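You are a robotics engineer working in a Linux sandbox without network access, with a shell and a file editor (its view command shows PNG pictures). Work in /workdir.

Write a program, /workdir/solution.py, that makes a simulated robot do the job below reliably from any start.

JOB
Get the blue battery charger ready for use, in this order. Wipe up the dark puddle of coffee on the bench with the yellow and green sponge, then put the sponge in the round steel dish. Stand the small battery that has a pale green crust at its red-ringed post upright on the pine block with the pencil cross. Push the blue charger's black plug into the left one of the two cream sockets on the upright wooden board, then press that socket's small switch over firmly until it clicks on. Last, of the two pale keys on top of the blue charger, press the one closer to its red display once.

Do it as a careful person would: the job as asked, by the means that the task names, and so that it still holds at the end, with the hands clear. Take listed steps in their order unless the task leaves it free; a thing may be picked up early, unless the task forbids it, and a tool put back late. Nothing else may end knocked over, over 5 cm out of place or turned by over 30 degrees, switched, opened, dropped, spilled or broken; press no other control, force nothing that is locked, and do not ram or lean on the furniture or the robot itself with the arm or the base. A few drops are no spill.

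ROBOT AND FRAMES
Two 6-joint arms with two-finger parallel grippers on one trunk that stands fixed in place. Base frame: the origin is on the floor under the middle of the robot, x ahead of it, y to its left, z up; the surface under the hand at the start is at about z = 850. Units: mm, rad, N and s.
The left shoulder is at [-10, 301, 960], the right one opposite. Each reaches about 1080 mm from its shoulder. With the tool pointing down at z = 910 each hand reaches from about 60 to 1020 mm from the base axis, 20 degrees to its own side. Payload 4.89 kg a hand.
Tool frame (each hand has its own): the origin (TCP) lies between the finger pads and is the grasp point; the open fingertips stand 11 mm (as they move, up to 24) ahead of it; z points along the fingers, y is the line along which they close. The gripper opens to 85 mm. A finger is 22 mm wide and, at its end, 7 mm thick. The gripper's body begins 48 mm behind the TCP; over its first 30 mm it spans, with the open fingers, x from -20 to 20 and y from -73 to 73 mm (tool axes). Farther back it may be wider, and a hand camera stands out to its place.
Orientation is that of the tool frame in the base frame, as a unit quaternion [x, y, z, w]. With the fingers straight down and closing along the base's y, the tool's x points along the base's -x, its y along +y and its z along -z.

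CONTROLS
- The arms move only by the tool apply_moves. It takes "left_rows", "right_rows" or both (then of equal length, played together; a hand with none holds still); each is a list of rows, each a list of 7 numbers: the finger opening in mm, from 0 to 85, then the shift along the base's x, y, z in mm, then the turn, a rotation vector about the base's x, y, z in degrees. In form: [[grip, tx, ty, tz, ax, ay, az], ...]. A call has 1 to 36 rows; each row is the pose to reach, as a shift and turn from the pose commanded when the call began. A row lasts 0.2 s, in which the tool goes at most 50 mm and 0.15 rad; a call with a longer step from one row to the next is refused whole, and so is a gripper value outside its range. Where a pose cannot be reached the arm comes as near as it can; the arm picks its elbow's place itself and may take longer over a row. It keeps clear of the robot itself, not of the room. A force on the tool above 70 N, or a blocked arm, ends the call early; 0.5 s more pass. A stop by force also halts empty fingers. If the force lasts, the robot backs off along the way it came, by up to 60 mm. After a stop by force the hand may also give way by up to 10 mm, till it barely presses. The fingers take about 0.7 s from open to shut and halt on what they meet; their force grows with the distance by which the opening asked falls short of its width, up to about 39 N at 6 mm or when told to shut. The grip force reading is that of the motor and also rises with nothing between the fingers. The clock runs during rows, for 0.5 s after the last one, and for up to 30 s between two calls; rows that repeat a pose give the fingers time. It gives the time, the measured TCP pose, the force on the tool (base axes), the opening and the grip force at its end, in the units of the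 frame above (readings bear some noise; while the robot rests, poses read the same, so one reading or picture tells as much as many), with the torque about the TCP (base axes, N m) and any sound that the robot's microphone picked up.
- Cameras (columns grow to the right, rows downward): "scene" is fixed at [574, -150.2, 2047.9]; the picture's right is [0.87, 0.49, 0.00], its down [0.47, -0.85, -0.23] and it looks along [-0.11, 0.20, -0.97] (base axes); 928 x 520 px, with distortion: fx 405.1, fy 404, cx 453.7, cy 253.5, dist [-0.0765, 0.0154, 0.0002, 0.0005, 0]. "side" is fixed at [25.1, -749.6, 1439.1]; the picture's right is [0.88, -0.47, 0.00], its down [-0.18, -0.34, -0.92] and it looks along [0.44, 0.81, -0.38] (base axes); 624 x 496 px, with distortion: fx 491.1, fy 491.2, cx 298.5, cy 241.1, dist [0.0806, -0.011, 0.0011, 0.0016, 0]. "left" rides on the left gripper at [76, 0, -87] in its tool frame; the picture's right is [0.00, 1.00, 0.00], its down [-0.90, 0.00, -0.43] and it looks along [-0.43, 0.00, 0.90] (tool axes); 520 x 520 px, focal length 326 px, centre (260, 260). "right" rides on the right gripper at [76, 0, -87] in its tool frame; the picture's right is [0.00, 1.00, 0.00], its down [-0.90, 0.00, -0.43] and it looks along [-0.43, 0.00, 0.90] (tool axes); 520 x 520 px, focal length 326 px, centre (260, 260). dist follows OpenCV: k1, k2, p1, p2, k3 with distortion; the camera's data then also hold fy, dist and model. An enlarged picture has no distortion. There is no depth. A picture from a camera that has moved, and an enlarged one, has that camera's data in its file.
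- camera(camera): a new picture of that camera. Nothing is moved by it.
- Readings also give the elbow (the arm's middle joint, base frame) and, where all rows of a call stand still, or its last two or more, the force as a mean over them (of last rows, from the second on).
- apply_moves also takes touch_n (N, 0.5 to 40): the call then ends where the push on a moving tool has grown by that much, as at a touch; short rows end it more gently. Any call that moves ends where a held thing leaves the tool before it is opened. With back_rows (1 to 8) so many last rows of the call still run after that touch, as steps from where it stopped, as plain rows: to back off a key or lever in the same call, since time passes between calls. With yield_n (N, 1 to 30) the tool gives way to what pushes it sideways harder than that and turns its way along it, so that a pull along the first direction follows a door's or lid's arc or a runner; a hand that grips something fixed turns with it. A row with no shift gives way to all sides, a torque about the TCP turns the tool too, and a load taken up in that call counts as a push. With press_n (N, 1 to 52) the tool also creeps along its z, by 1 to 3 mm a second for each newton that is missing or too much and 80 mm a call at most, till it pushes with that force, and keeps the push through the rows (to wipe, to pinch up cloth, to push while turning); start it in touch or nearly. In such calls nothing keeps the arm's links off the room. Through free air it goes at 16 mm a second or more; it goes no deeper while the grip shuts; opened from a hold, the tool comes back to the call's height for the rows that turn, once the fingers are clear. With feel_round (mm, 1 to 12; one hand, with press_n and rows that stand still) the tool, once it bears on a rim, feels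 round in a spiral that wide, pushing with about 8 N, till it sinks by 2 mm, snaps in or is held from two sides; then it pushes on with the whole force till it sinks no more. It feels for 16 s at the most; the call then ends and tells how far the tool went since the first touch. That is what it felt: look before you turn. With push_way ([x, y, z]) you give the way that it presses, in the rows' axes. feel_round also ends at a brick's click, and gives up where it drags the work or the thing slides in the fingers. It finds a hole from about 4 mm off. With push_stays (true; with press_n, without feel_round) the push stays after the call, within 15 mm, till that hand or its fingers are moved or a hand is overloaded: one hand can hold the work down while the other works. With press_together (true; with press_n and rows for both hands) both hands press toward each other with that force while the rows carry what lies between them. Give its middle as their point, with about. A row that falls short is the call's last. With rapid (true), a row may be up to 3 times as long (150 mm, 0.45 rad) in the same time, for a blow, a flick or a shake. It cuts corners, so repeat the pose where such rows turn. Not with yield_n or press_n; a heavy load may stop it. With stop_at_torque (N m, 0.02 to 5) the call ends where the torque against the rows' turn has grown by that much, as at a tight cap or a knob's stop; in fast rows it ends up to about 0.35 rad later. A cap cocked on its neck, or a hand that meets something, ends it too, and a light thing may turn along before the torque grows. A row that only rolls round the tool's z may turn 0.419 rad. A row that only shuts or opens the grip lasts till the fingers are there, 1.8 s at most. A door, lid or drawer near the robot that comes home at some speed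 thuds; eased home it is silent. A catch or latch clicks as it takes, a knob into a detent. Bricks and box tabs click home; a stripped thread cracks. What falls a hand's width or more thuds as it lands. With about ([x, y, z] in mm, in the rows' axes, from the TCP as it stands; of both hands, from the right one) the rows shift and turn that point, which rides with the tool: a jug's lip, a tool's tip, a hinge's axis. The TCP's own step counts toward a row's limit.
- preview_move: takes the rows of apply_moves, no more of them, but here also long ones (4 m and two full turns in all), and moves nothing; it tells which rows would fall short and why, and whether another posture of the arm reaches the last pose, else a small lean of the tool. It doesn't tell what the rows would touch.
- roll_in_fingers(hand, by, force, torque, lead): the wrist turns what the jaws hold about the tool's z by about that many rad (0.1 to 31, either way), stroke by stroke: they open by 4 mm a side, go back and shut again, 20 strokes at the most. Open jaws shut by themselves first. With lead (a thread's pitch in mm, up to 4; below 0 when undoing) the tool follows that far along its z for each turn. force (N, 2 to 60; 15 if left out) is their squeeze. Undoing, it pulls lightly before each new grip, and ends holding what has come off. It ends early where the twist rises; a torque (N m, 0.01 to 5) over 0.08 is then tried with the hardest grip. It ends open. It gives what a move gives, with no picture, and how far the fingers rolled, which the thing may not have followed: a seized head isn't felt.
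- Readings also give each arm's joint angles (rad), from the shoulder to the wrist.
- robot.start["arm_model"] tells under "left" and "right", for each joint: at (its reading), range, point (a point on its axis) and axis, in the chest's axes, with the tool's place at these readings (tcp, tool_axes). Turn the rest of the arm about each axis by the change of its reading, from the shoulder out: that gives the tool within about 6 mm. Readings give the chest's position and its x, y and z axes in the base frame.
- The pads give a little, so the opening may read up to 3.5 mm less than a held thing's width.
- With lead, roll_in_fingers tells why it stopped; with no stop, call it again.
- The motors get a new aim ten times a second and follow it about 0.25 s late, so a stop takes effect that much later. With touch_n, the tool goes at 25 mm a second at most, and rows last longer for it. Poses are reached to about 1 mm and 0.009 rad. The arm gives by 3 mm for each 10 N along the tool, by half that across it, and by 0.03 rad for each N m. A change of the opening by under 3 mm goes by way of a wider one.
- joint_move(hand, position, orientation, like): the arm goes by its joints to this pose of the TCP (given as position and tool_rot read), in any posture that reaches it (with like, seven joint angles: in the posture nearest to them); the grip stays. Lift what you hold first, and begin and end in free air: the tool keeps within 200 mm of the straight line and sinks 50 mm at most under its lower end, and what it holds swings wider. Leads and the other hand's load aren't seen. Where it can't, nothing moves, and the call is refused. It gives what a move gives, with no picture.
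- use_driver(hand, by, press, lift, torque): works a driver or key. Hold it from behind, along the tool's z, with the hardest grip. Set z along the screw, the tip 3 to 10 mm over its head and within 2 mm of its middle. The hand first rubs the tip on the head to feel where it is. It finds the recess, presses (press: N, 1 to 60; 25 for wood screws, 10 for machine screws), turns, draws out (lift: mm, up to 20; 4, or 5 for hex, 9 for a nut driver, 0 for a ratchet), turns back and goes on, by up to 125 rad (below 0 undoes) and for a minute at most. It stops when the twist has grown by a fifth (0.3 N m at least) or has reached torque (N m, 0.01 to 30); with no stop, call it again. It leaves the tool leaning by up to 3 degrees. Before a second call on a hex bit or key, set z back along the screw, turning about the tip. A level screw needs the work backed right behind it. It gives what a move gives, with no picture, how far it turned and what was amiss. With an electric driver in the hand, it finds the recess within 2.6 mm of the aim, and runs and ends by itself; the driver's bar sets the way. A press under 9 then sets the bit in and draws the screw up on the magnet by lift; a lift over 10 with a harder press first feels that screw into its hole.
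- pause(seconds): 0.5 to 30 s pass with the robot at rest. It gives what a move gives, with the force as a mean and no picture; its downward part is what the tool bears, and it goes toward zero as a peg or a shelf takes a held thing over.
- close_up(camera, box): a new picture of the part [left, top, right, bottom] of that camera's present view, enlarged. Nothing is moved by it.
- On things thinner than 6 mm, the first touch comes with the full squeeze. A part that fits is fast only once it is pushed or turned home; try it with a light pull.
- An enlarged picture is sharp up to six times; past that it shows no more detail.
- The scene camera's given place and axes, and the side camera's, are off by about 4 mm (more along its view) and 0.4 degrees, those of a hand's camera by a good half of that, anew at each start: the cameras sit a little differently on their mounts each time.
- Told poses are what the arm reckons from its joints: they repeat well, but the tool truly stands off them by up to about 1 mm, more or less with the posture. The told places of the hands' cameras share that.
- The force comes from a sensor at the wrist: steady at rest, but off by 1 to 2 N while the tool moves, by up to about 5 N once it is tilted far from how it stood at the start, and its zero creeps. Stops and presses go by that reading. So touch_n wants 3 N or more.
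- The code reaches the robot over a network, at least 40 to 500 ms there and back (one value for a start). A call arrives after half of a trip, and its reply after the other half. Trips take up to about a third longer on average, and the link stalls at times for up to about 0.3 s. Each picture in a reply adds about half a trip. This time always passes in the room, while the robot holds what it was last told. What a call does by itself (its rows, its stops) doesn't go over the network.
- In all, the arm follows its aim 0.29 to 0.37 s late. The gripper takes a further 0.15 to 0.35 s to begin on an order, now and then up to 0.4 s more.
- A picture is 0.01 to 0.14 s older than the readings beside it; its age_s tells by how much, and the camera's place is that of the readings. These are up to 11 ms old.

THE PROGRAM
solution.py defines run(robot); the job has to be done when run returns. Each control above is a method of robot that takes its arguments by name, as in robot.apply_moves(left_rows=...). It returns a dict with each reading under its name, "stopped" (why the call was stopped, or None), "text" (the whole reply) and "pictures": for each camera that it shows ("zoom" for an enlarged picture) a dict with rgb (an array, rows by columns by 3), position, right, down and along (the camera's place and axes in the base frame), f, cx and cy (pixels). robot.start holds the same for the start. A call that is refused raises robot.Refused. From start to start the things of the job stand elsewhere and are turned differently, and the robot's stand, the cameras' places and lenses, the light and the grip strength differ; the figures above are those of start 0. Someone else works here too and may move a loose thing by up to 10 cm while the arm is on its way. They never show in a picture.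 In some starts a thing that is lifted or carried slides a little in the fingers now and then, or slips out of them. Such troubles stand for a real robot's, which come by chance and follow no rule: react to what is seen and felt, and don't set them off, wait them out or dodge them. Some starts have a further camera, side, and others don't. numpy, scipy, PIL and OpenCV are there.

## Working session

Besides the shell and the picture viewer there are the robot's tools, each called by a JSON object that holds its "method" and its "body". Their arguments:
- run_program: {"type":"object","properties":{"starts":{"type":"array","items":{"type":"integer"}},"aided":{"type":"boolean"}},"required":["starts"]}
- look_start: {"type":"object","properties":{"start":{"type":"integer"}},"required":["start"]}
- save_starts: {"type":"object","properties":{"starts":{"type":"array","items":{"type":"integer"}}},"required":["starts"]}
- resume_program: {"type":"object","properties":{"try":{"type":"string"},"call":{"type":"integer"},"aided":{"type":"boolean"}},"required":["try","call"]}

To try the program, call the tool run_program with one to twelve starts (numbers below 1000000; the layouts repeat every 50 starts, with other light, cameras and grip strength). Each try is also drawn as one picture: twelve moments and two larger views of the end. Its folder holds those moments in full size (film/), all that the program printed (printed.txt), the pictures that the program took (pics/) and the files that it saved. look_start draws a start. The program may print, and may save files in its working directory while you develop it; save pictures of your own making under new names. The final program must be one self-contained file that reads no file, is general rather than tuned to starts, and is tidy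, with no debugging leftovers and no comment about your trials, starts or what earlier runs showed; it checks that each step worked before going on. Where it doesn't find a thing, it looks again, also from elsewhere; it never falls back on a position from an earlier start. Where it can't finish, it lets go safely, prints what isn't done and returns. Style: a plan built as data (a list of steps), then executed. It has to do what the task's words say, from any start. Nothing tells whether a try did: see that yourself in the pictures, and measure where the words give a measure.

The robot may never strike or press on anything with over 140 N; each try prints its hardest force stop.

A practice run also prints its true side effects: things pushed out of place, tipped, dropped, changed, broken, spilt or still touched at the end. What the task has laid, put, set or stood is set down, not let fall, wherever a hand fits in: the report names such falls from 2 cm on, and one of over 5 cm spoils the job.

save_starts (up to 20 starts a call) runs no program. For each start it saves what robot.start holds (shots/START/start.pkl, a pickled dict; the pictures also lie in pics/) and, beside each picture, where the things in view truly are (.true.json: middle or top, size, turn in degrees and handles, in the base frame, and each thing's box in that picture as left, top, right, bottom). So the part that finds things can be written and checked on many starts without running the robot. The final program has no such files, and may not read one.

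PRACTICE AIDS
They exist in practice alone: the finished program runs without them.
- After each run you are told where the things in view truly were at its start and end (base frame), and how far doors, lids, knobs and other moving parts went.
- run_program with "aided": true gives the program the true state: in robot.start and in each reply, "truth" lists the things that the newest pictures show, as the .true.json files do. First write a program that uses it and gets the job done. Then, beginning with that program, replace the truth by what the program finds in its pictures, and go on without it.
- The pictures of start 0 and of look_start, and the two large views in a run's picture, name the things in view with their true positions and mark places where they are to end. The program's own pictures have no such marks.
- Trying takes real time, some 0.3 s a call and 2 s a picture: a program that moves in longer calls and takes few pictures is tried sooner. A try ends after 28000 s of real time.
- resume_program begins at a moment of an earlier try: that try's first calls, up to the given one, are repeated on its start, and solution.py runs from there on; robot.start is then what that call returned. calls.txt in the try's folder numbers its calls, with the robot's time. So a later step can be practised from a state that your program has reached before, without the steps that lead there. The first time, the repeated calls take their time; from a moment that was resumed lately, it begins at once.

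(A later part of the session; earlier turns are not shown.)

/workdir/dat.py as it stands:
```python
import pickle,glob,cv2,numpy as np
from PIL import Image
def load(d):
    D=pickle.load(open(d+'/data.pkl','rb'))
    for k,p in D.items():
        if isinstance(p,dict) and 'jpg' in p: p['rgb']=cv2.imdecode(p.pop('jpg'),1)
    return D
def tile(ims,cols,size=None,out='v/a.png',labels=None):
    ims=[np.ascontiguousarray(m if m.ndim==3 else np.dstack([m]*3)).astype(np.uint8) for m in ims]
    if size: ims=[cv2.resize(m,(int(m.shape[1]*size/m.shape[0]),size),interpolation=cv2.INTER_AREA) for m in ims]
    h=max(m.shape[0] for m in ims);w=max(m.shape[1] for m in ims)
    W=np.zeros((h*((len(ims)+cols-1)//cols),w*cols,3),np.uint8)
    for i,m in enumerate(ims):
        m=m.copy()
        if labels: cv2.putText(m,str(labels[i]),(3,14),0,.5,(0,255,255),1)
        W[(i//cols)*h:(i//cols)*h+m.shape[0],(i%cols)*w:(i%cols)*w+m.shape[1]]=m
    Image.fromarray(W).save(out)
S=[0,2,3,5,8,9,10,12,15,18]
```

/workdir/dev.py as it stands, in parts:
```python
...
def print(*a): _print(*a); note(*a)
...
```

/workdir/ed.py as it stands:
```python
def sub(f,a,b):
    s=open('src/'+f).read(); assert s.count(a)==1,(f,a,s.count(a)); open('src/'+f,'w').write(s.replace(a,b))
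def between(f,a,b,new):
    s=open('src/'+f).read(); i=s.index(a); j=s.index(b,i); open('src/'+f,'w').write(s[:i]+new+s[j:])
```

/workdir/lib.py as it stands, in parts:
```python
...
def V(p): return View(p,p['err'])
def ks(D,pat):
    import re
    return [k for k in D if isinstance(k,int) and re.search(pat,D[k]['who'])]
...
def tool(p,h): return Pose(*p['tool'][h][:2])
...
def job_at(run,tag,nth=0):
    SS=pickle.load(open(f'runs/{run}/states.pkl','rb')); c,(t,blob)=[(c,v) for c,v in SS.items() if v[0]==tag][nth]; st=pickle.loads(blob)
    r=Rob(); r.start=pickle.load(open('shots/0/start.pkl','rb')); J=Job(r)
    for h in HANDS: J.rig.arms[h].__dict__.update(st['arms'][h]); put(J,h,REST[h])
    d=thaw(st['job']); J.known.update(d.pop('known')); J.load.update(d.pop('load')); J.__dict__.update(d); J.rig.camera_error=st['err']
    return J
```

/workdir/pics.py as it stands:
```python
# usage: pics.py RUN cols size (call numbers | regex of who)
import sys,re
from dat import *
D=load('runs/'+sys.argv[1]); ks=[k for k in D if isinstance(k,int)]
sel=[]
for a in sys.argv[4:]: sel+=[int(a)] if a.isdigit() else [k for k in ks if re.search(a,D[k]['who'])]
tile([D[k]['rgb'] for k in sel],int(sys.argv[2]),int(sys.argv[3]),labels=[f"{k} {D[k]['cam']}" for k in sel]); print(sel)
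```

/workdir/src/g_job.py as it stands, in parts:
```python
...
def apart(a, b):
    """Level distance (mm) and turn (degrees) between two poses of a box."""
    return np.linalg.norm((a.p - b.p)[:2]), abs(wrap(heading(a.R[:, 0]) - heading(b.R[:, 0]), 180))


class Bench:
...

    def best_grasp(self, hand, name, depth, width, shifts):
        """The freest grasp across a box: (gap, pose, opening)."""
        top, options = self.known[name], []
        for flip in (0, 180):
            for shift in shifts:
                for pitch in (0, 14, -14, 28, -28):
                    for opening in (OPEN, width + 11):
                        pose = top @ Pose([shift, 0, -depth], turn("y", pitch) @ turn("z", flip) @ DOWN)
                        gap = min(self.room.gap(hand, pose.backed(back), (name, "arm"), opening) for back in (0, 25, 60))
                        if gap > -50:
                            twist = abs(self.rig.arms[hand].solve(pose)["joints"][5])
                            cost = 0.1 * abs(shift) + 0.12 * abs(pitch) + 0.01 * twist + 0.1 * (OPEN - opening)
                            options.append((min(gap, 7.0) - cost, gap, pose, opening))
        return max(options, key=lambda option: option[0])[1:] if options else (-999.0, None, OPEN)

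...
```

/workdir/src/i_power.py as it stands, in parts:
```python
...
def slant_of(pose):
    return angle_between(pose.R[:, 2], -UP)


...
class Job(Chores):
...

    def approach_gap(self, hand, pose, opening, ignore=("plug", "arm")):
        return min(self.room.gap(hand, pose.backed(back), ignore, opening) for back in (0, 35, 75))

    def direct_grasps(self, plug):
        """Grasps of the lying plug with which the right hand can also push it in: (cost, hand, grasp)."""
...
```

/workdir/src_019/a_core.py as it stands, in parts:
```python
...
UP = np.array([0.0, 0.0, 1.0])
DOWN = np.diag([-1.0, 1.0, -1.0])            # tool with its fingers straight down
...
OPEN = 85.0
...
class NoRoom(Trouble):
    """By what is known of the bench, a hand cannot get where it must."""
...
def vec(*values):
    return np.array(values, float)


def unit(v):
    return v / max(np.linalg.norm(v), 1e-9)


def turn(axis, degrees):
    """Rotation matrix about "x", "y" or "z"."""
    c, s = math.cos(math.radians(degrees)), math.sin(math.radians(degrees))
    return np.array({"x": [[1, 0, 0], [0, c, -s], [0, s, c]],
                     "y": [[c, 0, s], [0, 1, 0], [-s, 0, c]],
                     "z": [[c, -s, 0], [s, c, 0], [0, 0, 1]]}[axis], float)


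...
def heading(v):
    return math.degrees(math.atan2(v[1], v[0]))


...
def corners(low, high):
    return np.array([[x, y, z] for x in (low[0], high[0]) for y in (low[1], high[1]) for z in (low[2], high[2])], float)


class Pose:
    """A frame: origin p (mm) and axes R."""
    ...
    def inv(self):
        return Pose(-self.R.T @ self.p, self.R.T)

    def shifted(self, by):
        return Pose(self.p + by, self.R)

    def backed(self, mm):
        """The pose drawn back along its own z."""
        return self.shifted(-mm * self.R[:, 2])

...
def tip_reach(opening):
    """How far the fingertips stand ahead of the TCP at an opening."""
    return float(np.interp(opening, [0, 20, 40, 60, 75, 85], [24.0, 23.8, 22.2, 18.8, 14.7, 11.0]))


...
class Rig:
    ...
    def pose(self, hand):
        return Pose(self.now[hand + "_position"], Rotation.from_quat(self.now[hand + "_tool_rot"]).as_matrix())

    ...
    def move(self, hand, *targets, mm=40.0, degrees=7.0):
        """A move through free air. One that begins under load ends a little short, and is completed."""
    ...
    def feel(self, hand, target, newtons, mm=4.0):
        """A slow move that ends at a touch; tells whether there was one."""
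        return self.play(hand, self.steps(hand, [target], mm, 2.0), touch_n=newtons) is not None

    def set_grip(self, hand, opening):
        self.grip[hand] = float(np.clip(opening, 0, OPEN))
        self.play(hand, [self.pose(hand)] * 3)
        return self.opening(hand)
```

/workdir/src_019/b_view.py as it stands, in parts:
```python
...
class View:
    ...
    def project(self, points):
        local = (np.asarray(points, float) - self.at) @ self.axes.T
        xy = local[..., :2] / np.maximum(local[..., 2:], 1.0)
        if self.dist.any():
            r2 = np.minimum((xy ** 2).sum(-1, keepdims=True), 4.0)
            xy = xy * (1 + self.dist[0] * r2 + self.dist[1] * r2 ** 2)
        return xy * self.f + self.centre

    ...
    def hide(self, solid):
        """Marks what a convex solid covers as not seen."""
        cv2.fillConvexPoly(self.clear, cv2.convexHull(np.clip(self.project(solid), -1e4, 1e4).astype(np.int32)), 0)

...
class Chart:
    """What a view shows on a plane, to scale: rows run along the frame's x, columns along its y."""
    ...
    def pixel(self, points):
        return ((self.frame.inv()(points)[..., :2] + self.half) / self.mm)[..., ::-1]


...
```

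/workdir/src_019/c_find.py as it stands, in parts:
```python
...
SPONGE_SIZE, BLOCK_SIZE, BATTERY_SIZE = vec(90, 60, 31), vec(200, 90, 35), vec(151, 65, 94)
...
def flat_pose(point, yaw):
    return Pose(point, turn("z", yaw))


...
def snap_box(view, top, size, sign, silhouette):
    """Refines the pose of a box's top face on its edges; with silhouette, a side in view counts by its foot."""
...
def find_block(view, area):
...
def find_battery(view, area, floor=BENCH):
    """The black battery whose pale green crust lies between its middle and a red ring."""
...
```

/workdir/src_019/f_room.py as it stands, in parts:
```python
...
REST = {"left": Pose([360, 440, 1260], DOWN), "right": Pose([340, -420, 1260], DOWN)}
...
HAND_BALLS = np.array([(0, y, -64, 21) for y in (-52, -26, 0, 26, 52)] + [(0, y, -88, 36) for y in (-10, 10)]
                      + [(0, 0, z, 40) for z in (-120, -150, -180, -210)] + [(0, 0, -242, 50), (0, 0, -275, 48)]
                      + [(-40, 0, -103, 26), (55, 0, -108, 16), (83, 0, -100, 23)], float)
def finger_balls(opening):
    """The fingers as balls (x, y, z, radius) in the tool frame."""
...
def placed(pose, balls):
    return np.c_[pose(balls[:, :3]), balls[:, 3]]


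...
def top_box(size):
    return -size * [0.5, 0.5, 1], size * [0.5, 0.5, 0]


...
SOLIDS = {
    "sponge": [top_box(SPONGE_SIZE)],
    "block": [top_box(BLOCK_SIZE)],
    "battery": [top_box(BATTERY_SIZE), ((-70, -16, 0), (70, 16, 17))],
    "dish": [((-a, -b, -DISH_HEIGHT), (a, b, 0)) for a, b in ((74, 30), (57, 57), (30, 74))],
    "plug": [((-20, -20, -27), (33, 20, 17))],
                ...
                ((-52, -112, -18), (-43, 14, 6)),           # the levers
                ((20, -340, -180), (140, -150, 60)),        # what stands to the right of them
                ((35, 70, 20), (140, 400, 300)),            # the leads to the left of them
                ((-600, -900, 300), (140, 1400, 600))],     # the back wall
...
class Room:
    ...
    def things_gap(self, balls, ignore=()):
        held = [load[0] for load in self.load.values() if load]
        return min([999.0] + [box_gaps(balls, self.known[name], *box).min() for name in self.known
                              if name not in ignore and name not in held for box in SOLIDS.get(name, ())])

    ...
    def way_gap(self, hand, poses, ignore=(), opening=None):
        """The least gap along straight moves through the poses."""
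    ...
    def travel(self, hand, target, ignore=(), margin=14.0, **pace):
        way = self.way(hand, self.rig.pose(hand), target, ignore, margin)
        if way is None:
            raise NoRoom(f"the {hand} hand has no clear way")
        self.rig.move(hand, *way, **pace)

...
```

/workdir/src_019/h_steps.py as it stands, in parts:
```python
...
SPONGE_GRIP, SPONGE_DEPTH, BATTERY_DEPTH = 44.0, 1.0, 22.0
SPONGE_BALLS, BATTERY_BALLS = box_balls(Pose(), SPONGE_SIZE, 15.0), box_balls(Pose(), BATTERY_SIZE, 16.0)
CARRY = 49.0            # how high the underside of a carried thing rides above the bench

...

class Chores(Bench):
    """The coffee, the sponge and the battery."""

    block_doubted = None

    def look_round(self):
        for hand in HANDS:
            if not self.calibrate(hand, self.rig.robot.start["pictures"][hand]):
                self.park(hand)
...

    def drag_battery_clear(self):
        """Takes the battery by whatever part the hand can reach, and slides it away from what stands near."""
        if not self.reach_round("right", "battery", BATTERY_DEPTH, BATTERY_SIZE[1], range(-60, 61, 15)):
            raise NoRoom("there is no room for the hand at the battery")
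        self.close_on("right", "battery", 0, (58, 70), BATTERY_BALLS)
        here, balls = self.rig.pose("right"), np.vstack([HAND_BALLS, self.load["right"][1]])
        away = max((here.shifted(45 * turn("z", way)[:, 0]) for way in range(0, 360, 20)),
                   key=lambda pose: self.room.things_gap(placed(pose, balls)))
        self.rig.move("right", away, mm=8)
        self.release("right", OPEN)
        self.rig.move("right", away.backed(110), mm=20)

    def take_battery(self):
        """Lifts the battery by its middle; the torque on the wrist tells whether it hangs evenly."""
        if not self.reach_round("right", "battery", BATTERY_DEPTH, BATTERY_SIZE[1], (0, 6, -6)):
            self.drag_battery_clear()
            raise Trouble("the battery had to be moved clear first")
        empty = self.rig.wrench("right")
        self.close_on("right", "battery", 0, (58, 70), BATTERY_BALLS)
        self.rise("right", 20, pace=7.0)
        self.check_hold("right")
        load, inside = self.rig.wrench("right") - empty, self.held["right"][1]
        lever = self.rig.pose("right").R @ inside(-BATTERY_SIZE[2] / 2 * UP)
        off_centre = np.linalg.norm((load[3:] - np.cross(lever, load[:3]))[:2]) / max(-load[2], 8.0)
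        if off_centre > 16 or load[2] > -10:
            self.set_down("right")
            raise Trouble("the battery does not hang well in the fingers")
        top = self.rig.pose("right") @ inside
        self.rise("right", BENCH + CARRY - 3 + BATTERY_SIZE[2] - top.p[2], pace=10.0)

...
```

View /workdir/v/a.png

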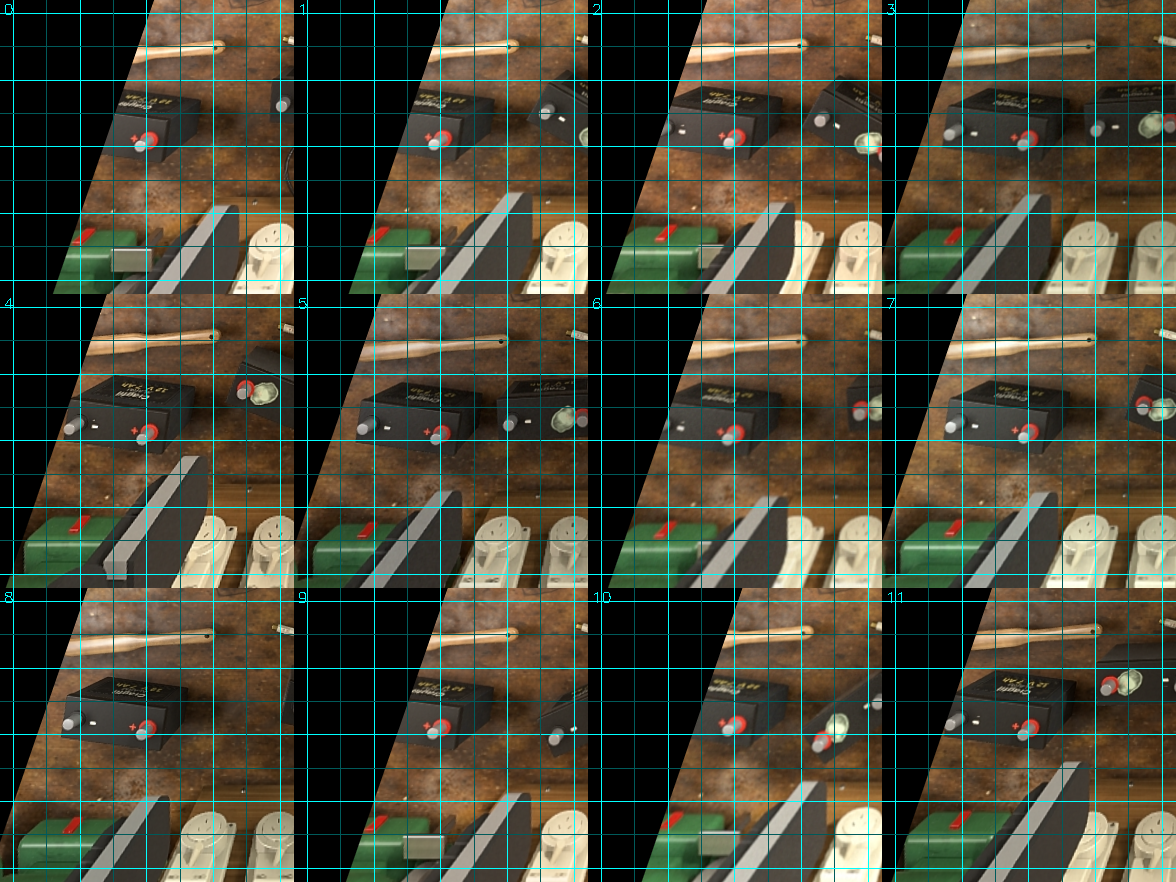

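```bash
cd /workdir && grep -l "moved clear" runs/*/printed.txt; grep -n "CRUST_OFFSET =\|BATTERY_SIZE =\|CRUST_OFFSET," src/*.py | head; python - <<'E'
from lib import *
D=load('runs/019_start33')
ims=[]
for k in (44,42,57):
    v=V(D[k]); s,top=find_battery(v,(vec(570,-320,944),200))
    for h in (0,10,14,18):
        c=Chart(v,top.shifted(h*UP),(90,45),0.4); im=c.rgb.copy()
        for x in (-55,55): 
            q=c.pixel(top(vec(x,0,h))).astype(int); cv2.circle(im,tuple(q.tolist()),20,(0,255,255),1)
        ims.append(im)
tile(ims[:8],8,None)
E
```

```text
src/c_find.py:7:SPONGE_SIZE, BLOCK_SIZE, BATTERY_SIZE = vec(90, 60, 31), vec(200, 90, 35), vec(151, 65, 94)
src/c_find.py:9:CRUST_OFFSET = 22.5         # from the battery's middle
src/c_find.py:144:            found.append((score, top @ Pose([top.inv()(spot)[0] + CRUST_OFFSET, 0, 0])))
```

View /workdir/v/a.png

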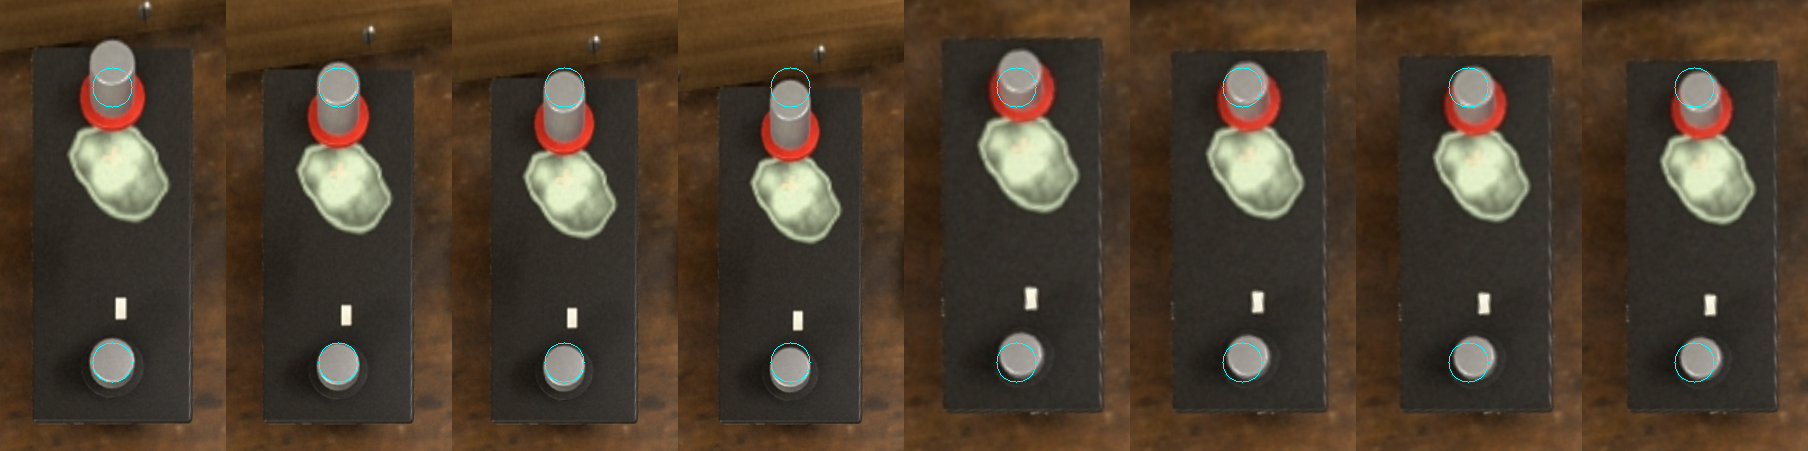

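```bash
cd /workdir && cat > /tmp/e2.py <<'E'
from ed import *
sub('f_room.py','''                ((20, -340, -180), (140, -150, 60)),        # what stands to the right of them
''','''                ((36, -340, -166), (140, -168, -76)),       # what stands to the right of them, low in front
                ((20, -320, -152), (36, -184, -96)),
                ((20, -400, -10), (140, -170, 60)),         # and farther back
''')
f='h_steps.py'
sub(f,'''CARRY = 49.0 ''','''POST_OFFSET, POST_WIDTH, POST_OPENING = 52.0, 16.0, 38.0
CARRY = 49.0 ''')
sub(f,'''class Chores(Bench):''','''def trailed(top, end, shift):
    """Poses that the battery's top passes through when the post at one end is drawn along a shift."""
    post, tail, poses = top([end * POST_OFFSET, 0, 0]), top([-end * BATTERY_SIZE[0] / 2, 0, 0]), [top]
    for _ in range(4):
        post = post + shift / 4
        way = unit(post - tail)
        tail = post - way * (POST_OFFSET + BATTERY_SIZE[0] / 2)
        poses.append(flat_pose(post - way * POST_OFFSET, heading(way)))
    return poses


class Chores(Bench):''')
between(f,'''    def drag_battery_clear(''','''    def take_battery(''','''    def plan_drag(self):
        """A pinch on one of the battery's posts, and the shift that leaves the most room round the battery."""
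        top, options = self.known["battery"], []
        gripped = np.vstack([BATTERY_BALLS, placed(Pose([0, 0, -BATTERY_DEPTH], DOWN), np.vstack([finger_balls(OPEN), HAND_BALLS]))])
        for end in (-1, 1):
            pinches = [Pose(top([end * POST_OFFSET, 0, 4.5 + 11 * math.sin(math.radians(lean))]),
                            turn("z", yaw) @ turn("y", way * lean) @ DOWN).backed(tip_reach(POST_WIDTH))
                       for lean in (0, 15, 30) for way in (-1, 1) for yaw in sorted(range(-150, 181, 30), key=abs)]
            pinch = next((pinch for pinch in pinches if self.approach_gap("right", pinch, POST_OPENING, "battery") > 7), None)
            for way in range(0, 360, 15) if pinch else ():
                shift = 60 * turn("z", way)[:, 0]
                poses = trailed(top, end, shift)
                gaps = [self.room.things_gap(placed(pose, BATTERY_BALLS), ("battery",)) for pose in poses]
                if min(gaps) > min(gaps[0], 4) - 2 and self.room.way_gap("right", [pinch, pinch.shifted(shift)], ("battery", "arm"), POST_WIDTH) > 4:
                    room = self.room.things_gap(placed(poses[-1], gripped), ("battery",))
                    options.append((room + 0.3 * gaps[-1], len(options), pinch, shift))
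        if not options:
            raise NoRoom("there is no room for the hand at the battery")
        return max(options)[2:]

    def drag_battery_clear(self):
        """Takes the battery by a post, eases that end off the bench and trails it away from what stands near."""
        pinch, shift = self.plan_drag()
        self.room.travel("right", pinch.backed(60))
        self.rig.set_grip("right", POST_OPENING)
        self.rig.feel("right", pinch, 6.0)
        if abs(self.rig.set_grip("right", 0) - POST_WIDTH) < 5:
            here = self.rig.pose("right")
            self.rig.move("right", here.shifted(4 * UP), mm=2)
            self.rig.feel("right", here.shifted(4 * UP + shift), 20.0, mm=4.0)
            self.rig.move("right", self.rig.pose("right").shifted(-4 * UP), mm=2)
            self.known["battery"] = self.known["battery"].shifted((self.rig.pose("right").p - here.p) * [0.8, 0.8, 0])
        self.rig.set_grip("right", POST_OPENING)
        self.rig.move("right", self.rig.pose("right").backed(70), mm=20)

''')
sub('i_power.py','''    def approach_gap(self, hand, pose, opening, ignore=("plug", "arm")):
        return min(self.room.gap(hand, pose.backed(back), ignore, opening) for back in (0, 35, 75))

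''','')
sub('g_job.py','''    def best_grasp(''','''    def approach_gap(self, hand, pose, opening, name="plug"):
        """The least gap while a hand comes straight in to a grasp on the named thing."""
        return min(self.room.gap(hand, pose.backed(back), (name, "arm"), opening) for back in (0, 30, 70))

    def best_grasp(''')
sub('g_job.py','''gap = min(self.room.gap(hand, pose.backed(back), (name, "arm"), opening) for back in (0, 25, 60))''','''gap = self.approach_gap(hand, pose, opening, name)''')
E
python /tmp/e2.py && cat > t34.py <<'E'
from lib import *
from multiprocessing import Pool
def one(seed):
    rng=np.random.default_rng(seed)
    J=job_at('019_start33','stand_battery'); so=J.known['sockets']; J.known['sockets']=so=Pose([680,-250,985.5],so.R)
    while True:
        p=so.p[:2]+[rng.uniform(-178,-122),rng.uniform(-70,84)]; a=rng.uniform(0,2*np.pi); p=p+rng.uniform(50,100)*np.array([np.cos(a),np.sin(a)])
        top=flat_pose([*p,944],rng.uniform(0,360))
        pts=np.c_[top(np.array([(x,y,z) for x in np.linspace(-75,75,11) for y in np.linspace(-32,32,5) for z in(0,-90)])),np.zeros(110)]
        if J.room.things_gap(pts,('battery','plug'))>1: break
    log=[]
    for n in range(5):
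        J.known['battery']=top
        gap,g,o=J.best_grasp('right','battery',BATTERY_DEPTH,65,(0,6,-6))
        if gap>=-1:
            ok=J.room.way('right',REST['right'],g.backed(107)) is not None
            return n,ok,log
        try: pinch,shift=J.plan_drag()
        except Trouble: return -1,False,log+[((top.p-so.p)[:2].round(),round(heading(top.R[:,0])))]
        if J.room.way('right',REST['right'],pinch.backed(60)) is None: return -2,False,log
        end=np.sign(top.inv()(pinch([0,0,23]))[0]); log.append(((top.p-so.p)[:2].round(),round(heading(top.R[:,0])),round(slant_of(pinch)),shift.round()))
        top=trailed(top,end,shift)[-1]
    return 9,False,log
with Pool(2) as p: R=p.map(one,range(300))
from collections import Counter
print(Counter((r[0],r[1]) for r in R))
for r in R:
    if r[0] not in(0,1) or not r[1]: print(r)
J=job_at('019_start33','stand_battery'); J.known['battery']=flat_pose([589,-366,944],174); print(J.best_grasp('right','battery',22,65,(0,6,-6))[0]); p,s=J.plan_drag(); print(p.p,slant_of(p),s)
E
OMP_NUM_THREADS=1 python t34.py
```

```text
Counter({(0, True): 298, (2, True): 1, (1, True): 1})
(2, True, [(array([-42., -86.]), -64, 30, array([-52.,  30.,   0.])), (array([-77., -51.]), -83, 0, array([-52.,  30.,   0.]))])
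-1.8262776004629373
[ 634.54489252 -371.43548009  974.37468119] 14.999999999999996 [-15.52914271  57.95554958   0.        ]
```

```bash
cd /workdir && sed -n '/^def snap_box/,/^def /p;/^def fit_rim/,/^def /p;/^def find_block/,/^def /p;/^def find_dish/,/^def /p' src/c_find.py; cat > t35.py <<'E'
from lib import *
import os,re
ims=[];lab=[]
for d in sorted(glob.glob('runs/01[5-9]_start*')):
    if not os.path.exists(d+'/data.pkl'): continue
    D=load(d); blk=None; out=[]
    for k in ks(D,'stand_battery'):
        w=D[k]['who']
        if w.startswith('picture < look < locate < stand_battery'):
            f=find_block(V(D[k]),(vec(*tool(D[k],'right').p[:2],885),190))
            if f: blk=f[1]
        if w.startswith('picture < look < stand_battery') and blk is not None:
            v=V(D[k]); R=tool(D[k],'right'); top=Pose(R.p+22*UP,blk.R)
            for lo,hi in SOLIDS['battery']: v.hide(top(corners(np.array(lo)-7,np.array(hi)+7)))
            seen,share=snap_box(v,blk,BLOCK_SIZE,0,True); a=apart(seen,blk); out.append(f'{share:.2f}/{a[0]:.1f}/{a[1]:.1f}')
            if share<0.86 or a[0]>8:
                im=v.rgb.copy()
                for q in v.project(blk(corners(*top_box(BLOCK_SIZE)))): cv2.circle(im,tuple(q.astype(int).tolist()),3,(0,255,255),-1)
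                ims.append(im); lab.append(f'{d[5:]} {share:.2f}')
    print(d[5:],out,end='; ')
tile(ims,5,380,labels=lab)
E
python t35.py
```

```text
def snap_box(view, top, size, sign, silhouette):
    """Refines the pose of a box's top face on its edges; with silhouette, a side in view counts by its foot."""
    eye, segments = top.inv()(view.at), []
    for axis in (0, 1):
        for side in (-1, 1):
            out, along = side * np.eye(3)[axis], np.eye(3)[1 - axis]
            middle = out * size[axis] / 2
            if silhouette and (eye - middle) @ out > 0:
                middle = middle - UP * size[2]
            half = along * (size[1 - axis] / 2 - 9)
            segments.append((middle - half, middle + half, out, sign))
    points, ways, signs = edge_points(segments, 3.0)

    def outline(values):
        pose = flat_pose([values[0], values[1], top.p[2]], values[2])
        return pose(points), ways @ pose.R.T, signs
    reach = max(4.0, 6 * view.scale(top.p))
    values, share = snap(view, outline, [*top.p[:2], heading(top.R[:, 0])], (reach, 0.6 * reach, 3, 2), [8, 8, 8])
    return flat_pose([values[0], values[1], top.p[2]], values[2]), share


def blobs(chart, mask, thinnest, sizes):
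def find_block(view, area):
    chart = chart_at(view, BENCH + BLOCK_SIZE[2], area)
    red, green, blue = np.moveaxis(chart.tint + 0.02, -1, 0)
    around = cv2.blur(np.clip(green, 0.5, 1.4) * chart.seen, (121, 121)) / (cv2.blur(chart.seen * 1.0, (121, 121)) + 1e-3)
    likeness = (ramp(green / (0.6 * around + 0.4), 1.05, 1.45) * ramp(green / red, 1.02, 1.12)
                * ramp(blue / red, 2.3, 1.9) * ramp(green / red, 1.7, 1.5))
    score, top = best_rectangle(chart, likeness, BLOCK_SIZE, band=16.0)
    if score < 0.4:
        return None
    top, share = snap_box(view, top, BLOCK_SIZE, 0, True)
    return (score, top) if share > 0.55 else None


def find_battery(view, area, floor=BENCH):
def fit_rim(view, near):
    """The dish's rim, by its edge alone, within a finger's width of a point: (share seen, pose), or None."""
    out = np.c_[ring(1.0, 120), np.zeros(120)]
    ways = np.array([out, np.cross(UP, out)])
    tones, span = log_tones(view), np.arange(-16, 17, 1.5)
    places = near + np.stack(np.meshgrid(span, span, [0]), -1).reshape(-1, 1, 3)
    inner, outer = (sample(tones, view.project(places + radius * out)) for radius in (DISH_RADIUS - 1, DISH_RADIUS + 3))
    contrast = np.minimum(np.abs(inner - outer).mean(-1), 0.4) * view.sees(places + DISH_RADIUS * out)
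    rough = places[contrast.sum(1).argmax(), 0]
    reach = max(4.0, 2.5 * view.scale(rough))
    values, share = snap(view, lambda v: (vec(*v, rough[2]) + DISH_RADIUS * out, ways, np.zeros(120)),
                         rough[:2], (reach, 0.7 * reach), [5, 5], max(1.2, 0.9 * view.scale(rough)))
    return (share, Pose([*values, rough[2]])) if share > 0.45 else None


def find_dish(view, area):
def find_dish(view, area):
    chart = chart_at(view, BENCH + DISH_HEIGHT, area)
    red, green, blue = np.moveaxis(chart.tint + 0.02, -1, 0)
    steel = np.maximum(ramp(blue / red, 1.2, 1.65) * ramp(blue, 0.7, 1.1), greenness(chart))
    x, y = kernel_grid(chart, DISH_RADIUS + 24)
    scores = shape_scores(chart, steel, DISH_RADIUS - np.hypot(x, y), 24.0)
    peaks, found = (scores == ndimage.maximum_filter(scores, int(80 / chart.mm))) & (scores > 0.4), []
    for score, point in zip(scores[peaks], chart.points[peaks]):
        rim = fit_rim(view, point)
        if rim:
            shown = view.sees(rim[1](np.c_[ring(DISH_RADIUS), np.zeros(48)])).mean()
            found.append((float(score * (0.5 + 0.5 * shown)), rim[1]))
    return max(found, key=lambda pair: pair[0], default=None)


def wetness(chart):
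015_start11 ['1.00/1.4/0.0']; 015_start19 ['0.81/1.7/0.0']; 015_start52 ['1.00/3.4/0.1']; 015_start53 ['1.00/2.5/0.2']; 015_start55 ['1.00/0.3/0.5']; 015_start59 ['0.99/0.7/0.0']; 015_start6 ['1.00/3.1/0.0']; 015_start60 ['1.00/0.3/0.1']; 015_start62 ['1.00/0.3/0.2']; 015_start63 ['0.99/0.4/0.0']; 015_start65 ['1.00/1.2/0.0']; 015_start68 ['1.00/1.2/0.0']; 016_start11 ['1.00/1.4/0.0']; 016_start13 ['1.00/1.3/0.0']; 016_start50 ['1.00/1.3/0.3']; 016_start54 ['0.82/1.3/0.6']; 016_start56 ['1.00/1.5/0.1']; 016_start57 ['0.99/0.2/0.1']; 016_start58 ['0.99/1.8/0.3']; 016_start61 ['1.00/2.1/0.2']; 016_start64 ['1.00/0.9/0.2']; 016_start66 ['0.89/2.7/0.0']; 016_start67 ['1.00/2.2/0.0']; 016_start69 ['0.69/0.9/0.2', '0.70/1.0/0.1']; 017_start20 ['0.98/1.7/0.2']; 017_start21 ['1.00/2.4/0.3']; 017_start22 ['1.00/1.9/0.0']; 017_start23 ['1.00/1.6/0.9']; 017_start24 ['1.00/2.2/0.1']; 017_start25 ['1.00/2.1/0.4']; 017_start26 []; 017_start27 ['0.70/1.3/0.1', '0.71/2.1/0.4']; 017_start28 ['1.00/1.4/0.2']; 017_start29 ['0.99/4.1/0.3']; 019_start21 ['1.00/2.1/0.3']; 019_start23 ['1.00/1.7/0.9']; 019_start26 ['1.00/3.8/0.1']; 019_start30 ['0.74/2.4/1.0', '0.68/2.5/1.4']; 019_start31 ['1.00/2.4/0.4']; 019_start32 ['1.00/2.8/0.6']; 019_start33 []; 019_start34 ['1.00/0.7/0.4']; 019_start35 ['0.99/1.1/0.2']; 019_start36 ['0.79/2.3/2.6']; 019_start37 ['0.97/3.1/0.7']; 019_start38 ['1.00/2.9/0.1']; 
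```

View /workdir/v/a.png

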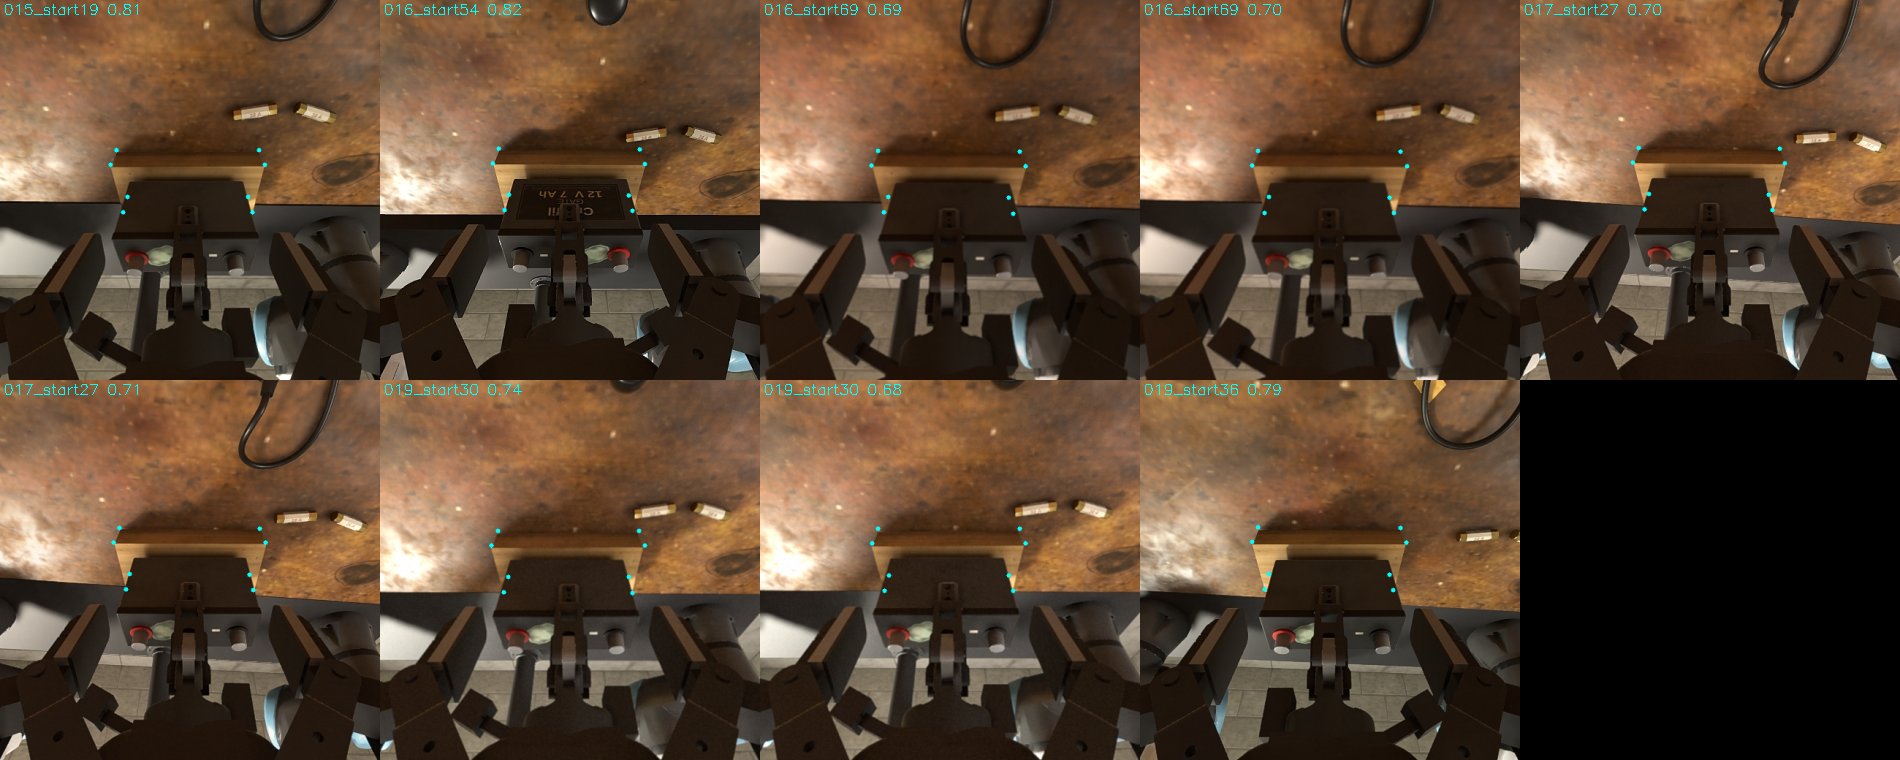

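```bash
cd /workdir && cat > t35.py <<'E'
from lib import *
import os,re
rng=np.random.default_rng(0); good=[];bad=[]
def chk(v,blk):
    seen,share=max((snap_box(v,blk,BLOCK_SIZE,0,s) for s in (True,False)),key=lambda f:f[1]); a=apart(seen,blk)
    return share if a[0]<8 and a[1]<5 else 0
for d in sorted(glob.glob('runs/01[6-9]_start*')):
    if not os.path.exists(d+'/data.pkl'): continue
    D=load(d); blk=None
    for k in ks(D,'stand_battery'):
        w=D[k]['who']
        if w.startswith('picture < look < locate < stand_battery'):
            f=find_block(V(D[k]),(vec(*tool(D[k],'right').p[:2],885),190))
            if f: blk=f[1]
        if w.startswith('picture < look < stand_battery') and blk is not None:
            v=V(D[k]); R=tool(D[k],'right'); top=Pose(R.p+22*UP,blk.R)
            for lo,hi in SOLIDS['battery']: v.hide(top(corners(np.array(lo)-7,np.array(hi)+7)))
            good.append(chk(v,blk))
            for _ in range(25):
                a=rng.uniform(0,360); r=rng.uniform(20,100); b=flat_pose(blk.p+r*turn('z',a)[:,0],heading(blk.R[:,0])+rng.choice([0,rng.uniform(-20,20)]))
                bad.append((chk(v,b),round(r),blk.inv()(b.p)[:2].round()))
print(np.sort(good).round(2)[:12]); print(len(bad),[(round(s,2),r,p.tolist()) for s,r,p in sorted(bad,key=lambda b:-b[0])[:14]])
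E
python t35.py; grep -n "stow_sponge" runs/019_start23/log.txt | cut -c1-130 | head -40; python pics.py 019_start23 6 300 stow_sponge
```

```text
[0.89 0.98 0.98 0.99 0.99 0.99 0.99 1.   1.   1.   1.   1.  ]
875 [(1.0, 29, [4.0, 28.0]), (1.0, 22, [3.0, 22.0]), (0.93, 29, [-7.0, 28.0]), (0.92, 26, [5.0, 25.0]), (0.92, 22, [5.0, 22.0]), (0.92, 23, [0.0, 23.0]), (0.91, 21, [-5.0, 20.0]), (0.91, 35, [-20.0, -28.0]), (0.9, 26, [-9.0, 25.0]), (0.9, 29, [1.0, -29.0]), (0.9, 21, [-5.0, -20.0]), (0.9, 25, [-9.0, 23.0]), (0.9, 35, [-11.0, 33.0]), (0.87, 25, [-14.0, 20.0])]
34:   # STATE stow_sponge call 29 t 69.6
35:30 pic left picture < measure_held_sponge < stow_sponge
37:31 t74.1 l [350.2, 449.6, 944.1] F[0.8, 0.1, -0.6] T[-0.02, 0.11, 0.0] o46.8/5.9  stow_sponge  
38:32 pic left picture < look < stow_sponge
39:33 t76.4 l [419.4, 448.8, 1061.4] F[0.8, -0.3, -0.9] T[0.03, 0.1, -0.02] o46.8/5.7  travel_to_any < locate < stow_sponge  
40:34 pic left picture < look < locate < stow_sponge
41:35 t78.8 l [358.1, 449.1, 944.0] F[0.5, 0.1, -0.5] T[0.0, 0.07, 0.01] o46.8/5.8  stow_sponge  
42:36 pic left picture < look < stow_sponge
43:37 t81.0 l [427.4, 449.0, 1061.8] F[0.2, 0.0, -0.5] T[-0.01, 0.02, 0.0] o46.8/5.2  travel_to_any < locate < stow_sponge  
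44:38 pic left picture < look < locate < stow_sponge
45:39 t83.4 l [351.6, 449.9, 944.3] F[0.8, -0.6, 0.2] T[0.1, 0.11, -0.01] o46.8/5.8  stow_sponge  
46:40 pic left picture < look < stow_sponge
47:41 t85.6 l [421.3, 449.1, 1061.9] F[-0.1, 0.2, -0.5] T[-0.04, -0.03, -0.01] o46.8/5.6  travel_to_any < locate < stow_sponge  
48:42 pic left picture < look < locate < stow_sponge
49:43 t88.1 l [358.6, 449.3, 943.7] F[0.8, 0.3, -0.4] T[-0.03, 0.11, 0.0] o46.8/5.6  stow_sponge  
50:44 pic left picture < look < stow_sponge
51:45 t90.3 l [428.8, 448.7, 1061.7] F[0.1, -0.1, -1.2] T[0.01, 0.01, -0.02] o46.8/6.1  travel_to_any < locate < stow_sponge  
52:46 pic left picture < look < locate < stow_sponge
56:49 pic left picture < measure_held_sponge < stow_sponge
58:50 t95.7 l [351.6, 449.4, 943.9] F[1.4, -0.2, -0.2] T[0.04, 0.21, 0.01] o46.8/5.1  stow_sponge  
59:51 pic left picture < look < stow_sponge
60:52 t97.9 l [421.1, 448.8, 1062.3] F[0.1, 0.6, -0.8] T[-0.11, 0.01, -0.01] o46.8/5.3  travel_to_any < locate < stow_sponge  
61:53 pic left picture < look < locate < stow_sponge
62:54 t100.4 l [352.0, 449.6, 943.5] F[0.7, 0.3, 0.1] T[-0.03, 0.09, 0.01] o46.8/5.7  stow_sponge  
63:55 t104.9 l [352.3, 450.0, 896.6] F[0.5, -0.4, 1.9] T[0.06, 0.09, 0.0] o47.2/6.6 {'touch_n': 3.5} feel < stow_sponge STOP stopp
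64:56 t106.5 l [351.3, 450.3, 896.6] F[0.0, -0.5, 0.0] T[0.07, -0.01, 0.0] o73.2/0.0  set_grip < release < stow_sponge  
65:57 t109.0 l [350.9, 449.1, 1046.6] F[0.8, -0.1, -0.4] T[0.02, 0.12, -0.02] o73.2/0.1  rise < stow_sponge  
66:58 t110.7 l [350.9, 449.1, 1046.6] F[0.8, -0.2, -0.5] T[0.03, 0.12, -0.01] o85.3/0.0  set_grip < stow_sponge  
67:59 pic left picture < look < stow_sponge
[30, 32, 34, 36, 38, 40, 42, 44, 46, 49, 51, 53, 59]
```

View /workdir/v/a.png

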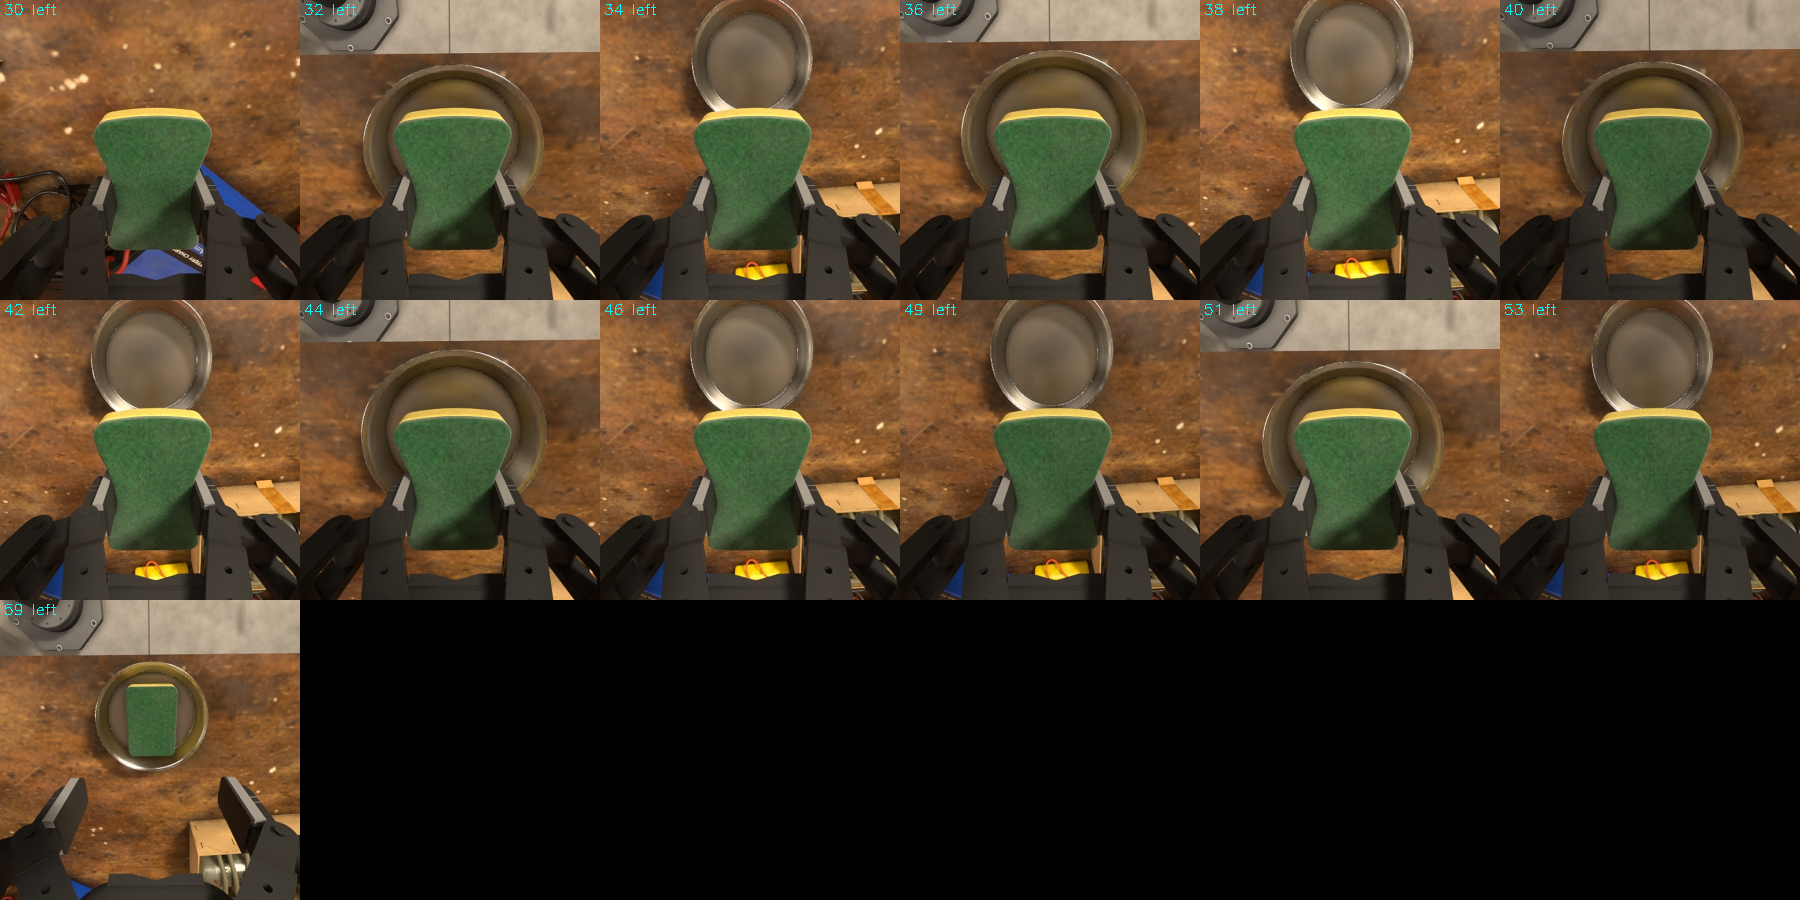

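```bash
cd /workdir && python - <<'E'
s=open('t35.py').read()
i=s.index('    seen,share=max'); j=s.index('for d in')
s=s[:i]+'''    fits=[snap_box(v,blk,BLOCK_SIZE,0,s) for s in (True,False)]
    return np.mean([share*(apart(seen,blk)[0]<9 and apart(seen,blk)[1]<5) for seen,share in fits])
'''+s[j:]
open('t35.py','w').write(s)
E
python t35.py
```

```text
[0.71 0.81 0.82 0.82 0.83 0.83 0.84 0.84 0.84 0.84 0.84 0.85]
875 [(np.float64(0.97), 22, [3.0, 22.0]), (np.float64(0.94), 50, [-18.0, -46.0]), (np.float64(0.84), 65, [-39.0, -53.0]), (np.float64(0.75), 49, [-35.0, -34.0]), (np.float64(0.73), 29, [-7.0, 28.0]), (np.float64(0.72), 35, [-20.0, -28.0]), (np.float64(0.72), 29, [1.0, -29.0]), (np.float64(0.72), 26, [5.0, 25.0]), (np.float64(0.71), 21, [-6.0, -20.0]), (np.float64(0.71), 31, [30.0, -10.0]), (np.float64(0.71), 33, [32.0, -3.0]), (np.float64(0.71), 31, [31.0, 0.0]), (np.float64(0.7), 22, [5.0, 22.0]), (np.float64(0.7), 21, [-2.0, -21.0])]
```

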